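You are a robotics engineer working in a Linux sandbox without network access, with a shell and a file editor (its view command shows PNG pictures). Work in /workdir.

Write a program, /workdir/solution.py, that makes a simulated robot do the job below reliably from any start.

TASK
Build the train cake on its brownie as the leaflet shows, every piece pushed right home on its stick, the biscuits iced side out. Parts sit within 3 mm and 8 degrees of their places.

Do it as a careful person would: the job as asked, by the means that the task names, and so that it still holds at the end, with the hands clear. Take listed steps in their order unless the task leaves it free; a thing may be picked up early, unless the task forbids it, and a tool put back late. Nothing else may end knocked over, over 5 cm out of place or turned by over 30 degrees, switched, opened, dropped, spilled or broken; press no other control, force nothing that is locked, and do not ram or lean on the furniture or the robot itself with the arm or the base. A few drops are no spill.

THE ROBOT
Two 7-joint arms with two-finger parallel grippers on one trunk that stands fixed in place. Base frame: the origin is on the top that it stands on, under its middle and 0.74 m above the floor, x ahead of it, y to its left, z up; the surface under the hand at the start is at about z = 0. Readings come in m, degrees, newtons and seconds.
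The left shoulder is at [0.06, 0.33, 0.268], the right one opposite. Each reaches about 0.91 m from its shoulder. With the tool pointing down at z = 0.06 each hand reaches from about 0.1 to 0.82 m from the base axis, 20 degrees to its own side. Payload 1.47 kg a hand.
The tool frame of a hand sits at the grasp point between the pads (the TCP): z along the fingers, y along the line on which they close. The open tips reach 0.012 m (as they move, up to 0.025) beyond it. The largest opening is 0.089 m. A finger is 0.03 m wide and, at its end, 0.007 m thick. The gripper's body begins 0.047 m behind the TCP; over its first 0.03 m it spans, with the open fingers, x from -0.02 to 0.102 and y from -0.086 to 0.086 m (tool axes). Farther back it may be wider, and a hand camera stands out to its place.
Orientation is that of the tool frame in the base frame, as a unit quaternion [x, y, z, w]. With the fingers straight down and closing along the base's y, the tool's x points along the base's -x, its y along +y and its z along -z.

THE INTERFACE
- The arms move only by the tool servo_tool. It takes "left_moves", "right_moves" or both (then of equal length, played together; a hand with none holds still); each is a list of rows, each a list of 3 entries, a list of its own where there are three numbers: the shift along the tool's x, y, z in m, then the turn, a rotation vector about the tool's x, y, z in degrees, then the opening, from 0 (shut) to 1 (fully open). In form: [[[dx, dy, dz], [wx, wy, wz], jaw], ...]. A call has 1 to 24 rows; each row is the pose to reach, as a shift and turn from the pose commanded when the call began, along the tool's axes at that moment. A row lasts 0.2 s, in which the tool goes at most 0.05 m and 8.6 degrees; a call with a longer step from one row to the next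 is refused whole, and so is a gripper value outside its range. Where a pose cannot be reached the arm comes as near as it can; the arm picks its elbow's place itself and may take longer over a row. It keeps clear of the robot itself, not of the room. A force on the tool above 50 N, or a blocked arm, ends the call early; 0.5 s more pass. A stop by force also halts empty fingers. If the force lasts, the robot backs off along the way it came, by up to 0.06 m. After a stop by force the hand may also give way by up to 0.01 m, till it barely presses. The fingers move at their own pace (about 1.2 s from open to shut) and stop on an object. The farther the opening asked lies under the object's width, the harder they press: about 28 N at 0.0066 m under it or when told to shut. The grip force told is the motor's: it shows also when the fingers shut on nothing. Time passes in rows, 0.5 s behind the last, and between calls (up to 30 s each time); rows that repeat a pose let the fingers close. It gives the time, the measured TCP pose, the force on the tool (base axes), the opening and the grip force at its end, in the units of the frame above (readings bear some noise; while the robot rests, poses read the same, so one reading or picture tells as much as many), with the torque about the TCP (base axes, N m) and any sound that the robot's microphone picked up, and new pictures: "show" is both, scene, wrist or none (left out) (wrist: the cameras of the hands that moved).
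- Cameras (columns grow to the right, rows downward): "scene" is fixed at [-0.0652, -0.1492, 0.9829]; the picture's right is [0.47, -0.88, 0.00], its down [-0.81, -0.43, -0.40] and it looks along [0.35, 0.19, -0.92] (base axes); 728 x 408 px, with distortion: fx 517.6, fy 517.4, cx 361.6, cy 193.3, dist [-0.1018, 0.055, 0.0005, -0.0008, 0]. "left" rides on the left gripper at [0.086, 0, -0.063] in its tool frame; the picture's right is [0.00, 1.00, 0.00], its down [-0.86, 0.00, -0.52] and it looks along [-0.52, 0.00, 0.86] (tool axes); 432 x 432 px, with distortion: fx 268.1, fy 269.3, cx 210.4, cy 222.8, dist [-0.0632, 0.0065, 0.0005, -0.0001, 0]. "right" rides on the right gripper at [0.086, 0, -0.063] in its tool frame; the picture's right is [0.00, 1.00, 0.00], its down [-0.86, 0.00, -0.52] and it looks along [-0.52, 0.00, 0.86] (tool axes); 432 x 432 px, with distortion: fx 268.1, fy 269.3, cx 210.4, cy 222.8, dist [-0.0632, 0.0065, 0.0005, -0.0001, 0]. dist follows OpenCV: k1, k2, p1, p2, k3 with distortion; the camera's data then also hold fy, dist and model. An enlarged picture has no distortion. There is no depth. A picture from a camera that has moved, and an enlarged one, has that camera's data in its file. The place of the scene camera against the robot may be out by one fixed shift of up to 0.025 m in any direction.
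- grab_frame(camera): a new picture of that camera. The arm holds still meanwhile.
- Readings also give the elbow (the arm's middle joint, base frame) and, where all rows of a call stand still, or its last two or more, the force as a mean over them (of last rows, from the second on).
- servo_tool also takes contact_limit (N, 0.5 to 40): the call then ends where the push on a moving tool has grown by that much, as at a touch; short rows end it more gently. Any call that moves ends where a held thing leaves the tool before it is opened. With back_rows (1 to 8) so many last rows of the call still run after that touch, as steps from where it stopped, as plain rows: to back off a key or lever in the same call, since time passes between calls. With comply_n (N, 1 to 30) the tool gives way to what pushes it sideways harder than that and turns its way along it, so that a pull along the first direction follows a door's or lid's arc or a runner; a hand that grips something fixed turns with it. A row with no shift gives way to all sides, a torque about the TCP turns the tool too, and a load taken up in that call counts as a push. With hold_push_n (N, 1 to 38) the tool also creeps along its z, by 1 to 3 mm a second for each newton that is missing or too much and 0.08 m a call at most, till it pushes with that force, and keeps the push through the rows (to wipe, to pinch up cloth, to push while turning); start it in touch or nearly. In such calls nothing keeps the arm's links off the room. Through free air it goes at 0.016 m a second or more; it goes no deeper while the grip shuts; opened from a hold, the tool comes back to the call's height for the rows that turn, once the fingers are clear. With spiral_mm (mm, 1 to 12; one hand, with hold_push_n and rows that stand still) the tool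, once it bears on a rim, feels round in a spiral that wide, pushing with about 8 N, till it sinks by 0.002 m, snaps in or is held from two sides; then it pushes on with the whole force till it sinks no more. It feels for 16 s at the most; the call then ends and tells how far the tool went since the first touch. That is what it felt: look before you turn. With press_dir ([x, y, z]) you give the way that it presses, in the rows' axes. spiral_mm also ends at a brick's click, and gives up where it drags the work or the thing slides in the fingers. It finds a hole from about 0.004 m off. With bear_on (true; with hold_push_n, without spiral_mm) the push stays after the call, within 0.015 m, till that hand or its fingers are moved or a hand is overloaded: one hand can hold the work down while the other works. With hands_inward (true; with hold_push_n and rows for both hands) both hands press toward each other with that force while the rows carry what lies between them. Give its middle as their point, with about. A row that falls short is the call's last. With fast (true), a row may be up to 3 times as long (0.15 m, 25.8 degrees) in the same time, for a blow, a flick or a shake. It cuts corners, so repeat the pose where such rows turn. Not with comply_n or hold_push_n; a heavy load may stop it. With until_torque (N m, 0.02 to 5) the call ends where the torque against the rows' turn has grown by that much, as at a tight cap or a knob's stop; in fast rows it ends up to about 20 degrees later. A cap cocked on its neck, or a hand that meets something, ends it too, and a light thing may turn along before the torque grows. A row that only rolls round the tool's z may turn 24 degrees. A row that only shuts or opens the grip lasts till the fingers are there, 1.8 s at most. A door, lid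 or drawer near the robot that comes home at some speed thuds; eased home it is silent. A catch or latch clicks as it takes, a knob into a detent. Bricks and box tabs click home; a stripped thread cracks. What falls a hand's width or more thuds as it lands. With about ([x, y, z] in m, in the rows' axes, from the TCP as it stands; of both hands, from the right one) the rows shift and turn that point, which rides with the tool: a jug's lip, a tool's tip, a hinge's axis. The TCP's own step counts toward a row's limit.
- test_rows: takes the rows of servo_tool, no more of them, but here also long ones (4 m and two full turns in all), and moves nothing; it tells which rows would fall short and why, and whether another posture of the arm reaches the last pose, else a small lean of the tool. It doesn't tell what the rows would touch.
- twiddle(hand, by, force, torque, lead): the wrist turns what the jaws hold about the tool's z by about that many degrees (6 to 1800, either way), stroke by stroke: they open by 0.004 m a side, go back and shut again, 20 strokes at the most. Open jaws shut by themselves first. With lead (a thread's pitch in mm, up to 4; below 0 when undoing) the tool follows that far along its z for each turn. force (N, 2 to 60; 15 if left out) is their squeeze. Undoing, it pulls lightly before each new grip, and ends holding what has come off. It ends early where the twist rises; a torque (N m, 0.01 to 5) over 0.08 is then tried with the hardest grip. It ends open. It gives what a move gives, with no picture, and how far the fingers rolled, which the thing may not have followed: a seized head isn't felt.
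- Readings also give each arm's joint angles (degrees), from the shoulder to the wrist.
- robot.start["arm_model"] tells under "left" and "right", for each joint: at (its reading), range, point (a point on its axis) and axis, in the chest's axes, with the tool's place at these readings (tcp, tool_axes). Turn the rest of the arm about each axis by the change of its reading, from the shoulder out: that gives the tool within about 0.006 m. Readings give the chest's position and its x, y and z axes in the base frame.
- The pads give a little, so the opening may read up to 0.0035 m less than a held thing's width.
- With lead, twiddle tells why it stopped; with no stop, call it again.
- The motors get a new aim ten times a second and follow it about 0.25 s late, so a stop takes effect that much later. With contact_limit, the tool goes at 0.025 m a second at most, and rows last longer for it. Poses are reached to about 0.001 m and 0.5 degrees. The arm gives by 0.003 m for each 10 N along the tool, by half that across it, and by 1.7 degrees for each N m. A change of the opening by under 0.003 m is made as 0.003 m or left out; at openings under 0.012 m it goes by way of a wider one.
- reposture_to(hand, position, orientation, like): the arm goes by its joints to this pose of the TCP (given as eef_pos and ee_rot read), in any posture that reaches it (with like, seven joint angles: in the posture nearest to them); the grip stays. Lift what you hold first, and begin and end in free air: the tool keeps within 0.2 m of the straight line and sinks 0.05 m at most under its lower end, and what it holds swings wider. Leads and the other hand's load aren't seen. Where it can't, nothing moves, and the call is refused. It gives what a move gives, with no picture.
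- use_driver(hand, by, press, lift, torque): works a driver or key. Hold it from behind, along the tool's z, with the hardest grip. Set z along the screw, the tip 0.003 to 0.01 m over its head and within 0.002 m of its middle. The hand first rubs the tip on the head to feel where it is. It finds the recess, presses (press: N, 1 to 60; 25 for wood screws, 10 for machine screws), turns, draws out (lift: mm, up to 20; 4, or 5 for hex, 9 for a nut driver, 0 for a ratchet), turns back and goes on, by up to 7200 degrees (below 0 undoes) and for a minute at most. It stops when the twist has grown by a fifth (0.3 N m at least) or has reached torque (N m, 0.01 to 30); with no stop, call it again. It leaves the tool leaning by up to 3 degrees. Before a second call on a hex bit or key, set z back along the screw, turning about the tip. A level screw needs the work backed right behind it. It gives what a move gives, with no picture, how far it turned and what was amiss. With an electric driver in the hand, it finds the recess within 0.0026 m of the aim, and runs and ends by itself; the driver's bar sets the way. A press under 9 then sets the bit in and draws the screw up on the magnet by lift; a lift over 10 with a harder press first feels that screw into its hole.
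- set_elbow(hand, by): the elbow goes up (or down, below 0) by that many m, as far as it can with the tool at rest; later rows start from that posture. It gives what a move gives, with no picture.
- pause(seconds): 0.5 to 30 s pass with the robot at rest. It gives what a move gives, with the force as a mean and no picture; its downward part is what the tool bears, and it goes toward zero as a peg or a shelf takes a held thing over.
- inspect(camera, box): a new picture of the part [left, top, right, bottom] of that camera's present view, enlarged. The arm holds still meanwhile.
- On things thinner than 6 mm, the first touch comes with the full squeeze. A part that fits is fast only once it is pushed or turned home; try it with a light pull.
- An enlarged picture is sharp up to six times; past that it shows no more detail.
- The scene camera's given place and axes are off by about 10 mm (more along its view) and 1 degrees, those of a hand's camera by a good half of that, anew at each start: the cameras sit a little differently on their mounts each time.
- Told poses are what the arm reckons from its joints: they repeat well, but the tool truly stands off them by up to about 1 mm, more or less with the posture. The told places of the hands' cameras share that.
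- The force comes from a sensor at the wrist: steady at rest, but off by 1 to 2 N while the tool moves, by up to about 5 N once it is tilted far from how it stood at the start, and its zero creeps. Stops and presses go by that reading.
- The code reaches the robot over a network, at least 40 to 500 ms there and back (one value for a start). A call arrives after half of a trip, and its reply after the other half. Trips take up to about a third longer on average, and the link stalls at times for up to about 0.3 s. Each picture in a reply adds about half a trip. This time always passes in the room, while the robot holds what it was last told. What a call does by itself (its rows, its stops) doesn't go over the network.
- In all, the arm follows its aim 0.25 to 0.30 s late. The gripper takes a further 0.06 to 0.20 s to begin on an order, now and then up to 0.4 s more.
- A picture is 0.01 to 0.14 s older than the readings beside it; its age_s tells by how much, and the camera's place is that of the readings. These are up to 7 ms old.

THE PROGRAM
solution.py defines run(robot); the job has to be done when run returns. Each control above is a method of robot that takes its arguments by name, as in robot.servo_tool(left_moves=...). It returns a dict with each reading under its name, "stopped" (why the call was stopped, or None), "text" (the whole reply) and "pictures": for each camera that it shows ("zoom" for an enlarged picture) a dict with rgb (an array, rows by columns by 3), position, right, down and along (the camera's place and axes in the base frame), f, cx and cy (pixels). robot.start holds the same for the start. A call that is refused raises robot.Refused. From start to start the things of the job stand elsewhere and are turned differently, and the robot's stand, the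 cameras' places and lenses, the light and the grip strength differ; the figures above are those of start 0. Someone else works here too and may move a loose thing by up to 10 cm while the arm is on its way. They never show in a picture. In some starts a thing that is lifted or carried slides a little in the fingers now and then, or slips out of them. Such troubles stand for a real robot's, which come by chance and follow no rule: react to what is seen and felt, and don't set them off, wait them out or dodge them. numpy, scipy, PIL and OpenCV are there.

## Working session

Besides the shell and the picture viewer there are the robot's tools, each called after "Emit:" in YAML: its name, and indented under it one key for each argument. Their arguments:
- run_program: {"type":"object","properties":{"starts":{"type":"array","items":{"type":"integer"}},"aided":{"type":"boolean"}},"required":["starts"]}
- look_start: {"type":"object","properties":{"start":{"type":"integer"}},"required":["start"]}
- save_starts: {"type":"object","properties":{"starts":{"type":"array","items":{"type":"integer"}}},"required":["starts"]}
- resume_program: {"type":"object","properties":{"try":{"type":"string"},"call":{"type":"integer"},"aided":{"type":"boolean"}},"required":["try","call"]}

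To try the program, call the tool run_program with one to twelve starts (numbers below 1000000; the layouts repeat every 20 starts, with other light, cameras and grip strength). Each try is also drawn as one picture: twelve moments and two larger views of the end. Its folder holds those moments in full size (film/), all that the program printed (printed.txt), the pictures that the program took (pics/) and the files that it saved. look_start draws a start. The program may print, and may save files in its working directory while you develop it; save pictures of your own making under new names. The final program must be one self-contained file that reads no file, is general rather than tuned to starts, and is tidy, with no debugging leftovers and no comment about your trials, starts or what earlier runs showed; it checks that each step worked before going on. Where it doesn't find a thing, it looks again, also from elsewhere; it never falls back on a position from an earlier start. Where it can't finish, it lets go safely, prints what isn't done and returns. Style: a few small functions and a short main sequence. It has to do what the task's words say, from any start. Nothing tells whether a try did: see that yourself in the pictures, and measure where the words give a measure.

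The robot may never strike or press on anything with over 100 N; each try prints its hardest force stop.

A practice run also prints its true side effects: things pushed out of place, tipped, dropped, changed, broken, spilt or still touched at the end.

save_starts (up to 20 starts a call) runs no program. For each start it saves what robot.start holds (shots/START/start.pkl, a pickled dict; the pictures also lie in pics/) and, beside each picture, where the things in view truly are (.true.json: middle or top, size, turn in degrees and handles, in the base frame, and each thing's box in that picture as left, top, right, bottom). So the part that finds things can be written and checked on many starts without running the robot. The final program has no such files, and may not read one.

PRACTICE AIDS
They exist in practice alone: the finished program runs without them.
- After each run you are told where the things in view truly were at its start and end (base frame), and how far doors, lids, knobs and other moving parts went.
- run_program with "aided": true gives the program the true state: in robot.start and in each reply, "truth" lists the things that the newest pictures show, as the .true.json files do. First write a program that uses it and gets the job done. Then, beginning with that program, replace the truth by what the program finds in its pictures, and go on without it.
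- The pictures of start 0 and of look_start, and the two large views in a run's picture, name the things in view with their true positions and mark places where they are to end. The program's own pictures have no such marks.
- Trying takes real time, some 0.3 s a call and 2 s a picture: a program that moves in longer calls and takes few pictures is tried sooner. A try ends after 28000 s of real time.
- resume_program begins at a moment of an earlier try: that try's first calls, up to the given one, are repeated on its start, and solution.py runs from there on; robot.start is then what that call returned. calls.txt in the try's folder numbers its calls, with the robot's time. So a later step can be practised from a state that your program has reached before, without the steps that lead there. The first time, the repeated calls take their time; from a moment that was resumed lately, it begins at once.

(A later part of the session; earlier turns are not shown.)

```bash
cd /workdir && ls && wc -l src/*.py && cat src/a_geometry.py src/b_things.py
```

```text
build.sh
ch.pkl
ch2.pkl
debug.py
dev.py
dev_collect.py
dg.py
ed.py
eyes.pkl
geo.py
lib0.py
lib1.py
lib2.py
m.py
m2.py
m3.py
m4.py
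m5.py
measure.py
mont.py
parts0.py
pics
runs
shots
solution.py
src
start0
t1.py
t10.py
t11.py
t12.py
t2.py
t3.py
t3s.py
t4.py
t5.py
t6.py
t7.py
t8.py
t9.py
v
x1.py
x2.py
x20.py
x3.py
x4.py
x5.py
x6.py
xlib.py
  164 src/a_geometry.py
  264 src/b_things.py
  288 src/c_vision.py
  166 src/d_arm.py
  189 src/e_scene.py
  115 src/f_plan.py
  349 src/g_job.py
 1535 total
"""Builds the train cake: finds each piece with the hand cameras, pushes it home on its stick and checks it."""
import collections
import contextlib
import functools
import itertools

import cv2
import numpy as np
from scipy.spatial.transform import Rotation

MM = 0.001
FULL_OPENING = 0.0888
EX, EY, EZ = np.eye(3)


# ---------------------------------------------------------------- poses and solids

def unit(v):
    return v / np.maximum(np.linalg.norm(v, axis=-1, keepdims=True), 1e-12)


def across(axis):
    """Two unit vectors square to an axis and to each other."""
    u = unit(np.cross(axis, EZ if abs(axis[2]) < 0.9 else EX))
    return u, np.cross(axis, u)


def pose(position, axes=np.eye(3)):
    T = np.eye(4)
    T[:3, :3], T[:3, 3] = axes, position
    return T


def shift(*mm):
    return pose(np.ravel(mm) * MM)


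def turn(axis, degrees):
    return pose(0, Rotation.from_rotvec(axis * np.radians(degrees)).as_matrix())


def lifted(T, height):
    return pose(EZ * height) @ T


def upright(T):
    """The pose set flat on the table."""
    return pose(T[:3, 3] * [1, 1, 0]) @ turn(EZ, np.degrees(np.arctan2(T[1, 0], T[0, 0])))


def apply(T, points):
    return points @ T[:3, :3].T + T[:3, 3]


def rotvec(axes):
    return Rotation.from_matrix(axes).as_rotvec()


def apart(A, B):
    """How far two poses lie apart, in m and degrees."""
    cosine = (np.trace(A[:3, :3].T @ B[:3, :3]) - 1) / 2
    return np.linalg.norm(A[:3, 3] - B[:3, 3]), np.degrees(np.arccos(np.clip(cosine, -1, 1)))


def spaced(length, step):
    """Fractions that spread points evenly along a length."""
    n = max(2, round(length / step))
    return (np.arange(n)[:, None] + 0.5) / n


inv = np.linalg.inv


class Shape:
    """Painted boxes and cones, given in mm, with points along their edges."""

    def __init__(self, step):
        self.step, self.boxes, self.cones, self.edges = step * MM, [], [], []
        self.low, self.high = np.full(3, np.inf), np.full(3, -np.inf)

    def grow(self, low, high):
        self.low, self.high = np.minimum(self.low, low), np.maximum(self.high, high)
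        self.centre, self.radius = (self.low + self.high) / 2, np.linalg.norm(self.high - self.low) / 2

    def box(self, a, b, paint):
        low, high = np.minimum(a, b) * MM, np.maximum(a, b) * MM
        self.boxes.append((low, high, paint))
        self.grow(low, high)
        size = high - low
        for axis in np.flatnonzero(size > 2.1 * MM):
            ends = [{0} if i == axis else {0, 1} if size[i] > 1.2 * MM else {0.5} for i in range(3)]
            t = spaced(size[axis], self.step)
            for corner in itertools.product(*ends):
                self.edges.append((low + (corner + t * np.eye(3)[axis]) * size, np.eye(3)[axis] + 0 * t))

    def lathe(self, origin, axis, profile, paint, rims=()):
        """A body of revolution from (height, radius) pairs; rims are the pairs that show as an edge."""
        origin, profile = np.array(origin) * MM, np.array(profile) * MM
        for (h0, r0), (h1, r1) in zip(profile, profile[1:]):
            self.cones.append((origin + h0 * axis, axis, h1 - h0, r0, r1, paint))
        for h, r in profile:
            self.grow(origin + h * axis - r * (1 - abs(axis)), origin + h * axis + r * (1 - abs(axis)))
        u, v = across(axis)
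        for h, r in profile[list(rims)]:
            t = 2 * np.pi * spaced(max(2 * np.pi * r, 10 * self.step), self.step)
            self.edges.append((origin + h * axis + r * (np.cos(t) * u + np.sin(t) * v), np.cos(t) * v - np.sin(t) * u))

    def outline(self, eye):
        """Points and directions of all edges and of the cones' silhouettes, as seen from eye."""
        edges = list(self.edges)
        for origin, axis, length, r0, r1, _ in self.cones:
            height = (eye - origin) @ axis
            out = eye - origin - height * axis
            c = (r0 + (r1 - r0) * height / length) / max(np.linalg.norm(out), 1e-9)
            if length > 1.4 * MM and abs(c) < 0.98:
                t = spaced(length, self.step)
                for sign in (1, -1):
                    side = c * unit(out) + sign * np.sqrt(1 - c * c) * np.cross(axis, unit(out))
                    run = length * axis + (r1 - r0) * side
                    edges.append((origin + r0 * side + t * run, unit(run) + 0 * t))
        return [np.concatenate(part) for part in zip(*edges)]

    def cast(self, eye, rays):
        """For each ray from eye: how many of its lengths away it first meets the shape, and the paint there."""
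        depth, paints = np.full(len(rays), np.inf), np.full(len(rays), '', 'U8')

        def meet(t, hit, paint):
            hit = hit & (t > 0) & (t < depth)
            depth[hit], paints[hit] = t[hit], paint

        with np.errstate(all='ignore'):
            for low, high, paint in self.boxes:
                a, b = (low - eye)[:, None] / rays.T, (high - eye)[:, None] / rays.T
                near, far = np.minimum(a, b), np.maximum(a, b)
                near = np.maximum(np.maximum(near[0], near[1]), near[2])
                meet(near, (near < far[0]) & (near < far[1]) & (near < far[2]), paint)
            squared = (rays * rays).sum(1)
            for origin, axis, length, r0, r1, paint in self.cones:
                eye_h, ray_h, slope = (eye - origin) @ axis, rays @ axis, (r1 - r0) / length
                out, eye_r = eye - origin - eye_h * axis, r0 + slope * eye_h
                a, b, c = squared - ray_h ** 2, rays @ out, out @ out
                A, B = a - (slope * ray_h) ** 2, b - eye_r * slope * ray_h
                t = (-B - np.sqrt(B * B - A * (c - eye_r ** 2))) / A
                meet(t, abs(eye_h + t * ray_h - length / 2) <= length / 2, paint)
                for h, r in ((0, r0), (length, r1)):
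                    t = (h - eye_h) / ray_h
                    meet(t, (a * t + 2 * b) * t + c <= r * r, paint)
        return depth, paints

    def distance(self, points):
        """How far points lie outside the shape (below 0: inside). Mere markings are left out."""
        def outside(*beyond):
            return np.sqrt(sum(np.maximum(b, 0) ** 2 for b in beyond)) + np.minimum(np.maximum.reduce(beyond), 0)

        found = [outside(*(abs(points - (low + high) / 2) - (high - low) / 2).T)
                 for low, high, _ in self.boxes if min(high - low) > 1.1 * MM]
        for origin, axis, length, r0, r1, _ in self.cones:
            if length > 1.1 * MM:
                h = (points - origin) @ axis
                r = np.sqrt(np.maximum(((points - origin) ** 2).sum(1) - h * h, 0))
                found.append(outside(abs(h - length / 2) - length / 2, r - np.interp(h, (0, length), (r0, r1))))
        return np.minimum.reduce(found)


# ---------------------------------------------------------------- what the things look like

def add_stick(shape, foot, axis, length):
    shape.lathe(foot, axis, [(0, 3), (length - 4.2, 3), (length, 1.2)], 'white', [2])


def add_spot(shape, middle, axis, radius, paint='dark', height=0.05):
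    shape.lathe(middle, axis, [(0, radius), (height, radius)], paint, [1])


def chassis_shape():
    """The brownie on its blue track; x points to the train's front, the origin lies on the table."""
    s = Shape(3)
    s.box([-119.2, -74.5, 0], [119.2, 74.5, 12], 'blue')
    for x in range(-105, 106, 30):
        s.box([x - 5, -66, 11.8], [x + 5, 66, 12.4], 'tan')
    s.box([-92.7, -32.9, 25], [84.6, 32.9, 55.6], 'brown')
    for side in (1, -1):
        for x, z in ((47, 36.4), (-57, 42.4)):
            s.lathe([x, side * 32.9, z], side * EY, [(0, 6.8), (4.8, 6.8)], 'white', [0, 1])
            add_stick(s, [x, side * 37.7, z], side * EY, 16.3)
        add_stick(s, [84.6, side * 21, 38.1], EX, 19.4)
        add_stick(s, [-60, side * 16, 55.6], EZ, 81.4)
        add_stick(s, [25 + side * 27, 0, 55.6], EZ, 22.4)
    return s


def disc_shape(radius, half, paint, icing=None):
    """A biscuit or ring sweet; z points out of the iced side."""
    s = Shape(2)
    profile = [(-half, radius - 1.2), (1.2 - half, radius), (half - 1.2, radius), (half, radius - 1.2)]
    s.lathe([0, 0, 0], EZ, profile, paint, range(4))
    add_spot(s, [0, 0, -half], -EZ, 4.2, 'hole')
    if icing:
        add_spot(s, [0, 0, half], EZ, radius - (3.5 if icing == 'red' else 3), icing, 0.7)
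        add_spot(s, [0, 0, half + 0.7], EZ, 4.55, 'hole')
    else:
        add_spot(s, [0, 0, half], EZ, 4.2, 'hole')
    return s


def boiler_shape():
    s = Shape(2.5)
    s.lathe([0, 0, 0], EX, [(-52, 27), (52, 27)], 'green', [0, 1])
    for x in (-46, 0, 46):
        s.lathe([x, 0, 0], EX, [(-2.1, 27.6), (2.1, 27.6)], 'yellow', [0, 1])
    for end in (1, -1):
        add_spot(s, [end * 52, 0, 0], end * EX, 22.4, 'tan', 0.3)
        add_spot(s, [end * 27, 0, 26.7], EZ, 3.35, height=0.35)
    add_stick(s, [52, 0, 2], EX, 16)
    return s


def cab_shape():
    s = Shape(2.5)
    s.box([-25.55, -27.75, 0], [25.55, 27.75, 67.6], 'red')
    for side in (1, -1):
        add_spot(s, [0, side * 16, 67.6], EZ, 3.7)
        for inset, proud, paint in ((0, 1, 'yellow'), (1.9, 1.05, 'glass')):
            s.box([side * 25.55, inset - 18.8, 39.5 + inset], [side * (25.55 + proud), 18.8 - inset, 62.6 - inset], paint)
            s.box([inset - 16.9, side * 27.75, 36 + inset], [16.9 - inset, side * (27.75 + proud), 59 - inset], paint)
    return s


def roof_shape():
    s = Shape(2)
    s.box([-27.6, -34.7, 0], [27.6, 34.7, 9.2], 'brown')
    s.lathe([0, 0, 9.2], EZ, [(0, 6.4), (10.8, 6.4), (12.8, 4.9)], 'yellow', [0, 2])
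    for side in (1, -1):
        add_spot(s, [0, side * 16, 9.2], EZ, 4)
        s.box([side * 21 - 1, -31, 9.2], [side * 21 + 1, 31, 10.2], 'white')
    return s


def gumdrop_shape():
    s = Shape(1.5)
    s.lathe([0, 0, 0], EZ, [(0, 11.35), (10.3, 10.95), (16.2, 8.5), (19, 6)], 'orange', [0, 3])
    add_stick(s, [0, 0, 0], -EZ, 20)
    return s


def funnel_shape():
    s = Shape(1.5)
    s.lathe([0, 0, 0], EZ, [(0, 9), (18, 9), (34, 16)], 'tan', [0])
    s.lathe([0, 0, 0], EZ, [(34, 16.1), (40.2, 16.1)], 'brown', [0, 1])
    s.cones.append((EZ * 40.2 * MM, EZ, 7 * MM, 12 * MM, 10 * MM, 'white'))
    add_stick(s, [0, 0, 0], -EZ, 20)
    return s


def board_shape(side):
    """A cake board with its holders and its block; x points away from the robot."""
    s = Shape(4)
    s.box([-115, -125, 0], [115, 125, 8], 'white')
    for x, y in [(-80, -85 * side), (-80, 0)] + [(-5, -80)] * (side < 0):
        s.box([x - 11, y - 22, 8], [x + 11, y + 22, 16], 'tan')
        s.box([x - 9, y - 10, 16], [x + 9, y + 10, 25], 'tan')
    s.box([-91, 80 * side - 11, 8], [-69, 80 * side + 11, 25], 'tan')
    s.box([59, 85 * side - 16, 8], [91, 85 * side + 16, 32], 'tan')
    add_spot(s, [75, 85 * side, 32], EZ, 3.4)
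    return s


def plan_view_shape():
    """The leaflet's picture of the cake from above; x runs up the page from the middle of its foot."""
    s = Shape(3)
    s.box([14, -180, 0], [83, -70, 0.2], 'blue')
    s.box([35, -138, 0], [62, -88, 0.4], 'green')
    s.box([33, -166, 0], [64, -141, 0.4], 'brown')
    return s


def leaflet_shape():
    s = plan_view_shape()
    s.box([0, -210, -3], [305, 210, 0], 'white')
    return s


def stand_shape():
    """The robot's columns and its camera pole, with the room that it keeps round them."""
    s = Shape(50)
    for x, y, radius, height in ((60, 330, 65, 300), (60, -330, 65, 300), (-25, 0, 35, 900)):
        s.lathe([x, y, 0], EZ, [(0, radius), (height, radius)], 'dark')
    return s


def finger_reach(opening):
    """How far (mm) the fingertips stand beyond the TCP; they swing on a parallelogram."""
    return np.sqrt(58 ** 2 - (opening / 2 - 7) ** 2) - 33


def hand_boxes(opening):
    """The gripper in the tool frame (mm): two corners and the spacing of test points for each box."""
    half, tip = opening / 2, finger_reach(opening)
    finger = [([-15, half, tip - 9], [15, half + 7, tip], 3.5), ([-15, half, tip - 43], [15, half + 14, tip - 9], 5),
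              ([-11, half, tip - 56], [11, half + 28, tip - 43], 8), ([-11, 0, -85], [11, min(half + 50, 87), tip - 56], 10)]
    mirrored = [(np.multiply(a, [1, -1, 1]), np.multiply(b, [1, -1, 1]), step) for a, b, step in finger]
    return finger + mirrored + [([-24, -52, -70], [32, 52, -45], 10), ([-45, -52, -150], [37, 52, -70], 18),
                                ([-57, -25, -120], [-30, 25, -80], 14), ([32, -18, -110], [112, 18, -46], 10),
                                ([-40, -40, -270], [40, 40, -150], 30), ([-70, -70, -380], [70, 70, -270], 45)]


def hand_shape(opening):
    s = Shape(50)
    for a, b, _ in hand_boxes(opening / MM)[:9]:
        s.box(a, b, 'dark')
    return s


@functools.lru_cache
def hand_points(opening):
    """Points all over the hand, and how far each must keep from a thing to stand for its patch."""
    points, margins = [], []
    for a, b, step in hand_boxes(opening / MM):
        grid = np.stack(np.meshgrid(*[np.linspace(p, q, int(abs(p - q) / step) + 2) for p, q in zip(a, b)]), -1)
        skin = np.ones(grid.shape[:3], bool)
        skin[1:-1, 1:-1, 1:-1] = False
        points.append(grid[skin] * MM)
        margins.append(np.full(skin.sum(), 0.3 * step * MM))
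    return np.concatenate(points), np.concatenate(margins)


class Thing:
    """A shape at a place."""

    def __init__(self, shape, T, kind=None):
        self.shape, self.T, self.kind = shape, T, kind

    def at(self, T):
        return Thing(self.shape, T, self.kind)

    @property
    def centre(self):
        return apply(self.T, self.shape.centre)

    @property
    def heart(self):
        return apply(self.T, self.kind.heart)

    @property
    def points(self):
        return apply(self.T, self.shape.outline(EZ + EX)[0])

    def overlaps(self, others):
        return any(other.distance(self.heart[None])[0] < 3 * MM for other in others)

    def cast(self, eye, rays):
        back = inv(self.T)
        return self.shape.cast(apply(back, eye), rays @ back[:3, :3].T)

    def distance(self, points):
        return self.shape.distance(apply(inv(self.T), points))


def grasps(middle, closing, approach, width, leans, offsets, depths, cost=0):
    """Ways to hold a thing at a point (mm): the tool's pose on it, its width there, and how awkward that is.

    The hand leans about the closing line; the point lies an offset beside the pads' middle, a depth from their tips.
    """
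    axes = pose(np.array(middle) * MM, np.array([np.cross(closing, approach), closing, approach]).T)
    return [Grasp(axes @ turn(EY, lean) @ turn(EZ, side) @ shift(offset, 0, depth - finger_reach(width)), width * MM,
                  cost + (offset / 10) ** 4 + 0.7 * depths.index(depth))
            for lean, side, offset, depth in itertools.product(leans, (0, 180), offsets, depths)]


Grasp = collections.namedtuple('Grasp', 'T width cost')


class Kind:
    """A sort of thing: its shape and telling paint, the ways it may rest, as (turn, height in mm), and be held.

    flip turns it into a pose that looks much the same; twin, into one that is just as good. The fingers shut on it
    in steps, by the squeezes (mm), till they hold it.
    """

    def __init__(self, name, shape, paint, rests, holds=(), flip=None, twin=None, squeezes=(4.5,)):
        self.name, self.shape, self.paint, self.grasps = name, shape, paint, holds
        self.squeezes, self.soft = squeezes, len(squeezes) > 1
        self.rests = [shift(0, 0, height) @ T for T, height in rests]
        self.flips, self.twins = [[LEVEL] + [T] * (T is not None) for T in (flip, twin)]
        self.round = not shape.boxes and all(axis[2] for _, axis, *_ in shape.cones)
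        self.heart = shape.centre + self.round * max(0, -shape.low[2] - 10 * MM) * EZ

    def alike(self, T, step=15):
        """All poses that are as good as T; round things are spun from where their y lies level."""
        level = np.degrees(np.arctan2(T[2, 1], T[2, 0]))
        spins = [turn(EZ, level + spin) for spin in range(0, 360, step)] if self.round else [LEVEL]
        return [T @ spin @ twin for spin in spins for twin in self.twins]


LEVEL, UPENDED, REVERSED, CROSSWISE = np.eye(4), turn(EX, 180), turn(EZ, 180), turn(EZ, 90)
SPONGY, SPRINGY = (3.4, 6.6, 9.8), (-0.6, 2.6, 5.8)


def disc_kind(name, radius, half, paint, icing, holder):
    rests = [(turn(EY, 90), holder), (LEVEL, half + 4), (UPENDED, half + 4), (turn(EY, 90), radius + 4)]
    holds = grasps([0, 0, 0], EY, EX, 2 * radius - 1.4, range(-75, 76, 15), (0, 7, -7, 9.5, -9.5, 12, -12), (11, 7, 4))
    return Kind(name, disc_shape(radius, half, paint, icing), paint, rests, holds,
                **{'flip' if icing else 'twin': UPENDED})


CHASSIS = Kind('brownie', chassis_shape(), 'blue', [(LEVEL, 0)], flip=REVERSED)
LEAFLET = Kind('leaflet', plan_view_shape(), 'blue', [(turn(EY, -60), 0)])
LARGE = disc_kind('large wheel', 27.9, 5, 'tan', 'red', 43)
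SMALL = disc_kind('small wheel', 21.9, 5, 'tan', 'red', 37)
RING = disc_kind('ring sweet', 11, 6.5, 'pink', None, 35)
BISCUIT = disc_kind('chocolate biscuit', 24.85, 4.5, 'brown', 'yellow', 40)
BOILER = Kind('boiler', boiler_shape(), 'green', [(LEVEL, 30)], flip=REVERSED, squeezes=SPONGY, holds=[
    grasp for x in (0, 12, -12, 24, -24) for roll in (0, 15, -15, 30, -30)
    for grasp in grasps([x, 0, 0], turn(EX, roll)[:3, 1], -turn(EX, roll)[:3, 2], 54, range(-30, 31, 15), [0], (11, 6),
                        (x / 16) ** 2)])
CAB = Kind('cab', cab_shape(), 'red', [(LEVEL, 6)], flip=CROSSWISE, twin=REVERSED, squeezes=SPONGY,
           holds=grasps([0, 0, 67.6], EX, -EZ, 52, (0, 15, -15, 30, -30), (0, 8, -8), (13.5, 11)))
ROOF = Kind('roof', roof_shape(), 'brown', [(LEVEL, 6)], flip=CROSSWISE, twin=REVERSED, holds=[
    grasp for closing, width in ((EY, 69.2), (EX, 55))
    for grasp in grasps([0, 0, 9.2], closing, -EZ, width, (0, 10, -10), (0, 9, -9), (6.5, 4.5))])
GUMDROP = Kind('gumdrop', gumdrop_shape(), 'orange', [(turn(EY, 93), 15), (LEVEL, 28), (UPENDED, 23)],
               grasps([0, 0, 7], EY, -EZ, 22, range(0, 151, 15), (0, 5, -5, 9, -9), (8, 5, 3)),
               flip=shift(0, 0, 18) @ UPENDED, squeezes=SPRINGY)
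FUNNEL = Kind('funnel', funnel_shape(), 'tan', [(turn(EY, 78), 13), (turn(EY, 105), 28), (UPENDED, 44), (LEVEL, 32)],
              grasps([0, 0, 37], EY, -EZ, 32, range(0, 121, 15), (0, 5, -5, 9, -9), (10, 6))
              + grasps([0, 0, 6], EY, -EZ, 18, range(60, 151, 15), (0, 5, -5, 9, -9), (7, 4), 3), squeezes=SPRINGY)
```

```bash
cd /workdir && cat src/c_vision.py
```

```text
# ---------------------------------------------------------------- seeing

# Hue, its half width, and the ranges of saturation and value.
PAINTS = {'white': (0, 190, -1, 0.1, 0.28, 9), 'dark': (0, 190, -1, 9, -1, 0.33), 'hole': (0, 190, -1, 9, -1, 0.33),
          'brown': (355, 33, 0.045, 9, -1, 0.68), 'blue': (215, 14, 0.14, 9, 0.1, 9), 'tan': (33, 7.5, 0.11, 9, 0.07, 9),
          'green': (128, 28, 0.14, 9, 0.08, 9), 'yellow': (54, 16, 0.12, 9, 0.2, 9), 'red': (0, 11, 0.17, 9, 0.15, 9),
          'pink': (338, 22, 0.06, 0.38, 0.42, 9), 'orange': (22, 6.5, 0.16, 9, 0.35, 9),
          'glass': (205, 25, 0.04, 0.45, 0.25, 9)}


def hues(tones):
    return cv2.cvtColor(np.maximum((tones / 16) ** 2 - 6, 0.5) / 255, cv2.COLOR_RGB2HSV)


def has_paint(hsv, paint):
    """How well colours agree with a paint, from 0 to 1."""
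    hue, width, s0, s1, v0, v1 = PAINTS[paint]
    h, s, v = np.moveaxis(hsv, -1, 0)
    margins = [(width - abs((h - hue + 180) % 360 - 180)) / (2 + width / 4),
               (s - s0) * 16, (s1 - s) * 12, (v - v0) * 10, (v1 - v) * 10]
    return np.prod([np.clip(margin + 0.5, 0, 1) for margin in margins], axis=0)


def white_balance(picture):
    """Channel gains that make the commonest colour, that of the table and the boards, grey."""
    rgb = cv2.blur(picture['rgb'][:280], (5, 5)).reshape(-1, 3).astype(float) + 1
    shares = (rgb / rgb.mean(1, keepdims=True))[(rgb.mean(1) > 70) & (rgb.max(1) < 245)]
    return 1 / np.median(shares, axis=0)


def camera_pose(picture):
    axes = np.array([picture['right'], picture['down'], picture['along']]).T
    return pose(picture['position'], Rotation.from_matrix(axes).as_matrix())


def sample(image, uv):
    rows = uv.reshape(len(uv), -1, 2).astype(np.float32)
    found = cv2.remap(image, rows, None, cv2.INTER_LINEAR, borderMode=cv2.BORDER_REPLICATE)
    return found.reshape(uv.shape[:-1] + image.shape[2:])


class View:
    """A picture of a hand camera, freed of distortion and colour cast, with the hand that stands in it."""

    def __init__(self, picture, eye, balance, hand):
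        rgb, self.f, self.middle = picture['rgb'], picture['f'], np.array([picture['cx'], picture['cy']]) - 0.5
        if 'dist' in picture:
            K = np.array([[self.f, 0, self.middle[0]], [0, self.f, self.middle[1]], [0, 0, 1]])
            told = K + np.diag([0, picture['fy'] - self.f, 0])
            rgb = cv2.undistort(rgb, told, np.array(picture['dist']), None, K)
        self.tone = cv2.GaussianBlur(np.sqrt(rgb * balance + 6, dtype=np.float32) * 16, (0, 0), 0.7)
        self.told, self.hand, self.masks = camera_pose(picture), hand, {}
        self.T = self.told @ eye

    @property
    def eye(self):
        return self.T[:3, 3]

    def project(self, points):
        seen = apply(inv(self.T), points)
        return self.middle + self.f * seen[..., :2] / np.maximum(seen[..., 2:], MM)

    def painted(self, paint, uv):
        """How well the picture agrees with a paint at these pixels, from 0 to 1."""
        if paint not in self.masks:
            self.masks[paint] = (255 * has_paint(hues(self.tone), paint)).astype(np.uint8)
        return sample(self.masks[paint], uv) / 255

    def frames(self, uv):
        return ((uv > 4) & (uv < np.array(self.tone.shape[1::-1]) - 5)).all(-1)

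    def shows(self, points, others):
        """Which points lie in the picture, hidden neither by the hand nor by the other things."""
        shown = self.frames(self.project(points))
        for thing in [*self.hand, *others]:
            rays, toward = points - self.eye, thing.centre - self.eye
            near = shown & (toward @ toward - (unit(rays) @ toward) ** 2 < thing.shape.radius ** 2)
            if near.any():
                shown[near] = thing.cast(self.eye, rays[near])[0] > 0.995
        return shown


def visible_edges(thing, view, others):
    """The thing's edge points that a view shows, their directions, and the paints on either side."""
    points, tangents = thing.shape.outline(apply(inv(thing.T), view.eye))
    points, tangents = apply(thing.T, points), tangents @ thing.T[:3, :3].T
    sideways = np.cross(unit(points - view.eye), tangents)
    keep = view.shows(points, others) & (np.linalg.norm(sideways, axis=1) > 0.3)
    points, tangents, sideways = points[keep], tangents[keep], unit(sideways[keep]) * 0.4 * MM
    (near, left), (far, right) = [thing.cast(view.eye, unit(points + s - view.eye)) for s in (-sideways, sideways)]
    keep = np.maximum(near, far) > np.linalg.norm(points - view.eye, axis=1) - 1.2 * MM
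    return points[keep], tangents[keep], left[keep], right[keep]


def match_edges(view, points, tangents, left, right, reach):
    """Looks across each edge point for the step between its paints. Gives directions, offsets (px) and weights."""
    uv = view.project(points)
    along = unit(view.project(points + 1e-4 * tangents) - uv)
    normal = along[:, ::-1] * [-1, 1]
    span = max(2, reach * view.f / np.median(np.linalg.norm(points - view.eye, axis=1)))
    steps = np.arange(-int(2 * span) - 6, int(2 * span) + 7) / 2
    lines = uv[:, None] + steps[:, None] * normal[:, None]
    tones = sum(sample(view.tone, lines + k * along[:, None]) for k in (-1.5, 0, 1.5)) / 3
    hsv, agree = hues(tones), np.zeros((len(uv), len(steps) - 8))
    for paint in {*left, *right} - {''}:
        i = (left == paint) | (right == paint)
        mask, on_left, on_right = has_paint(hsv[i], paint), (left[i] == paint)[:, None], (right[i] == paint)[:, None]
        before, after = mask[:, :-8], mask[:, 8:]
        agree[i] += np.where(on_left & on_right, 0.3 * before * after, np.where(on_left, 1, -1) * (before - after))
    agree = np.clip(agree, -0.12, 1) + 0.15
    slope = np.linalg.norm(tones[:, 4:-2] - tones[:, 2:-4], axis=2)
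    a, b, c, steps = slope[:, :-2], slope[:, 1:-1], slope[:, 2:], steps[4:-4]
    merit = np.minimum(b, 25) * agree * ((b >= a) & (b > c)) * np.exp(-0.6 * (steps / span) ** 2)
    best = np.arange(len(uv)), merit.argmax(1)
    offset = steps[best[1]] + 0.25 * (a - c)[best] / np.minimum((a - 2 * b + c)[best], -1e-6)
    weight = np.clip((b[best] - 2) / 8, 0, 1) * (merit[best] > 0) * agree[best]
    return normal, np.where(weight > 0, offset, 0), weight


def edge_misses(thing, view, others, reach):
    """For each edge point: how it moves with the thing and with the camera, its miss (m), weight and agreement."""
    points, *edges = visible_edges(thing, view, others)
    if len(points) < 5:
        return np.zeros((0, 15))
    normal, offset, weight = match_edges(view, points, *edges, reach)
    seen = apply(inv(view.T), points)
    miss = offset * seen[:, 2] / view.f
    push = np.c_[normal, -(normal * seen[:, :2]).sum(1) / seen[:, 2]]
    outward = push @ view.T[:3, :3].T
    agrees = (weight > 0.1) & ((abs(miss) < 0.6 * MM) | (abs(offset) < 0.7))
    return np.c_[outward, np.cross(points - thing.T[:3, 3], outward), -push, -np.cross(seen, push), miss, weight, agrees]


def fit(thing, views, others, doubt, reaches, axes=np.eye(3), calibrate=False):
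    """Moves a thing till its edges lie on those in the views. Gives it and the share of edges that agree.

    doubt holds how far it may be off, in mm along and degrees about the axes; reaches, how far (mm) each round
    looks. With calibrate, the camera's place on its hand is fitted too, and the views are moved with it.
    """
    both, prior, T = np.kron(np.eye(2), axes), np.diag([1e3 if calibrate else 1e16] * 12), thing.T
    prior[:6, :6] = both @ np.diag((doubt * np.repeat([MM, np.pi / 180], 3)) ** -2.0) @ both.T
    for reach in np.array(reaches) * MM:
        table = np.vstack([np.zeros((0, 15))] + [edge_misses(thing.at(T), view, others, reach) for view in views])
        J, (miss, weight, agrees), x = table[:, :12], table[:, 12:].T, np.zeros(12)
        pull = prior @ np.r_[(thing.T - T)[:3, 3], rotvec(thing.T[:3, :3] @ inv(T[:3, :3])), np.zeros(6)]
        for width in np.array([1.5, 0.8, 0.5, 0.4, 0.4]) * reach:
            trust = weight / (1 + ((miss - J @ x) / width) ** 2) ** 2 / max(0.5 * MM, reach / 3) ** 2
            x = np.linalg.solve(prior + J.T @ (J * trust[:, None]), pull + J.T @ (trust * miss))
        T = pose(T[:3, 3] + x[:3], Rotation.from_rotvec(x[3:6]).as_matrix() @ T[:3, :3])
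        for view in views * calibrate:
            view.T = view.T @ pose(x[6:9], Rotation.from_rotvec(x[9:]).as_matrix())
    return thing.at(T), agrees.sum() / max(len(agrees), min(len(thing.points) / 4, 100))


def fan(view, thing, n):
    """A square of n by n rays from the camera that covers a thing."""
    grid, (u, v) = np.linspace(-1.15, 1.15, n) * thing.shape.radius, across(unit(thing.centre - view.eye))
    return (thing.centre - view.eye + grid[:, None, None] * u + grid[:, None] * v).reshape(-1, 3)


def right_way_round(thing, views, others):
    """How much better the colours suit a thing than the same thing flipped, where the two differ; from -1 to 1."""
    rival, votes = thing.at(thing.T @ thing.kind.flips[-1]), [0] * 8
    for view in views:
        rays = fan(view, thing, 120)
        (depth, paints), (_, rivals) = thing.cast(view.eye, rays), rival.cast(view.eye, rays)
        differ = np.flatnonzero((paints != rivals) & (paints != '') & (rivals != ''))
        points = view.eye + rays[differ] * depth[differ, None]
        shown = view.shows(points, others)
        for pair in set(zip(paints[differ][shown], rivals[differ][shown])):
            uv = view.project(points[shown & (paints[differ] == pair[0]) & (rivals[differ] == pair[1])])
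            votes.extend(view.painted(pair[0], uv) - view.painted(pair[1], uv))
    return np.mean(votes)


def likeness(thing, views, others, shifts=np.zeros((1, 3))):
    """How well the views' colours agree with the thing, from -1 to 1, for each shift of it."""
    n = 26 if len(shifts) > 1 else 64
    sums = np.zeros((4, len(shifts)))
    for view in views:
        rays = fan(view, thing, n)
        depth, paints = thing.cast(view.eye, rays)
        on = paints != ''
        near = cv2.dilate(on.reshape(n, n).astype(np.uint8), np.ones((n // 7 | 1,) * 2)).ravel() > 0
        points = view.eye + rays * np.where(on, depth, 1)[:, None]
        shown = near & view.shows(points, others)
        moved = view.project(thing.centre + shifts) - view.project(thing.centre)
        for paint in set(paints[shown]) - {'hole'}:
            uv = view.project(points[shown & (paints == paint)]) + moved[:, None]
            weight = view.frames(uv) * (np.mean(paints[on] == paint) ** -0.35 if paint else 1) / n ** 2
            row = 0 if paint else 2
            sums[row] += (weight * view.painted(paint or thing.kind.paint, uv)).sum(1)
            sums[row + 1] += weight.sum(1)
    return sums[0] / (sums[1] + 0.06) - 0.7 * sums[2] / (sums[3] + 0.01)


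def refine(guess, views, others, flips=True):
    """Fits a resting thing from a rough guess, both ways round. Gives the better and its merit, from 0 to 1."""
    reaches = np.clip(0.45 * min(guess.shape.high - guess.shape.low) / MM, 4, 12) * np.array([1, 1, 0.7, 0.5, 0.3])
    reaches = np.r_[reaches, 1.2, 0.7]
    finds = [fit(guess.at(guess.T @ flip), views, others, (8, 8, 3, 4, 4, 15), reaches) for flip in guess.kind.flips[:1 + flips]]
    finds = [(thing, np.sqrt(quality * max(0, likeness(thing, views, others)[0]))) for thing, quality in finds]
    finds.sort(key=lambda find: -find[1])
    if len(views) < 5 and flips and finds[0][1] > .3: note('      flips', *[f[1] for f in finds], right_way_round(finds[0][0], views, others))
    close = len(finds) > 1 and finds[1][1] > 0.8 * finds[0][1]
    return finds[1 if close and right_way_round(finds[0][0], views, others) < 0 else 0]


def seeds(kind, rest, views, others, middle, span):
    """The places, within span of the middle, where the views agree best on the kind's paint."""
    centre = apply(rest, kind.heart)
    step = kind.shape.radius / 6
    x, y = np.meshgrid(*[np.arange(m - s, m + s, step) for m, s in zip(middle, span)])
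    points = np.c_[x.ravel(), y.ravel(), np.full(x.size, centre[2])]
    painted, seen = np.zeros((2, x.size))
    for view in views:
        uv = view.project(points.reshape(x.shape + (3,)))
        shown = view.shows(points, [])
        painted, seen = painted + shown * view.painted(kind.paint, uv).ravel(), seen + shown
    share = painted / (seen + 0.7)
    for thing in others:
        share[share > 0.1] *= thing.distance(points[share > 0.1]) > 3 * MM
    share = cv2.GaussianBlur(share.reshape(x.shape), (0, 0), 2.2)
    peaks = np.flatnonzero((share == cv2.dilate(share, np.ones((7, 7)))) & (share > 0.08))
    return points[peaks[np.argsort(-share.flat[peaks])[:8]]]


def facing(views, point, count):
    """The views that show a point best."""
    framing = [view for view in views if view.shows(point[None], [])[0]]
    return sorted(framing, key=lambda view: np.linalg.norm(view.eye - point))[:count]


def likeliest(guess, views, yaws, step):
    """The turn and shift of a guess that suits the views' colours best, and its likeness."""
    shifts, tries = np.array(list(itertools.product(range(-4, 5), range(-4, 5), [0]))) * step, []
    for yaw in yaws:
        turned = guess.at(pose(guess.heart) @ turn(EZ, yaw) @ pose(-guess.heart) @ guess.T)
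        likes = likeness(turned, views, [], shifts)
        tries.append((turned.at(pose(shifts[likes.argmax()]) @ turned.T), likes.max()))
    return max(tries, key=lambda guess: guess[1])


def search(kind, views, others, middle=(0.38, 0), span=(0.28, 0.58)):
    """Looks for a kind of thing in all its ways of resting. Gives the best find and its merit, from 0 to 1."""
    best = None, 0
    for rest in kind.rests:
        guesses, yaws = [], range(0, 360, 360 if kind.round and abs(rest[2, 2]) > 0.99 else 20)
        for seed in seeds(kind, rest, views, others, middle, span):
            guess, near = Thing(kind.shape, pose(seed - apply(rest, kind.heart)) @ rest, kind), facing(views, seed, 5)
            guess, _ = likeliest(guess, near, yaws, kind.shape.radius / 7)
            guesses.append(likeliest(guess, near, (-10, -5, 0, 5, 10), kind.shape.radius / 25))
        guesses = [guess for guess, like in sorted(guesses, key=lambda guess: -guess[1])
                   if like > 0.2 and not guess.overlaps(others)]
        for guess in guesses[:4]:
            thing, merit = refine(guess, facing(views, guess.centre, 8), others)
            if merit > best[1] and not thing.overlaps(others):
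                best = thing, merit
        if best[1] > 0.53:
            break
    return best


def search_brownie(views, others):
    """Looks for the brownie by the outline of its blue track. Gives the best find and its merit."""
    corner, step, finds = np.array([0.05, -0.5, 0.012]), 2 * MM, [(None, 0)]
    points = corner + step * np.stack(np.meshgrid(range(300), range(500), [0]), -1)[:, :, 0]
    for view in views:
        uv = view.project(points)
        blue = (view.painted('blue', uv) * view.frames(uv) > 0.5).astype(np.uint8)
        blue = cv2.morphologyEx(blue, cv2.MORPH_CLOSE, np.ones((9, 9)))
        for contour in cv2.findContours(blue, cv2.RETR_EXTERNAL, cv2.CHAIN_APPROX_SIMPLE)[0]:
            middle, sides, angle = cv2.minAreaRect(contour)
            if abs(np.sort(sides) * step - (0.149, 0.238)).max() < 0.03:
                T = pose(np.r_[corner[:2] + np.array(middle) * step, 0]) @ turn(EZ, angle + 90 * np.argmax(sides))
                finds.append(refine(Thing(CHASSIS.shape, T, CHASSIS), views, others))
    return max(finds, key=lambda find: find[1])


def find_board(wheel, views, others):
    """The board in whose holder a large wheel stands."""
    x, y, _ = -wheel.T[:3, 2]
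    T = pose(wheel.T[:3, 3] * [1, 1, 0]) @ turn(EZ, np.degrees(np.arctan2(y, x))) @ shift(80, 0, 0)
    views = facing(views, T[:3, 3], 8)
    finds = [fit(Thing(board_shape(side), T), views, others, (5, 5, 1, 0.3, 0.3, 4), (8, 6, 4, 3, 2, 1)) for side in (1, -1)]
    return max(finds, key=lambda find: find[1])
```

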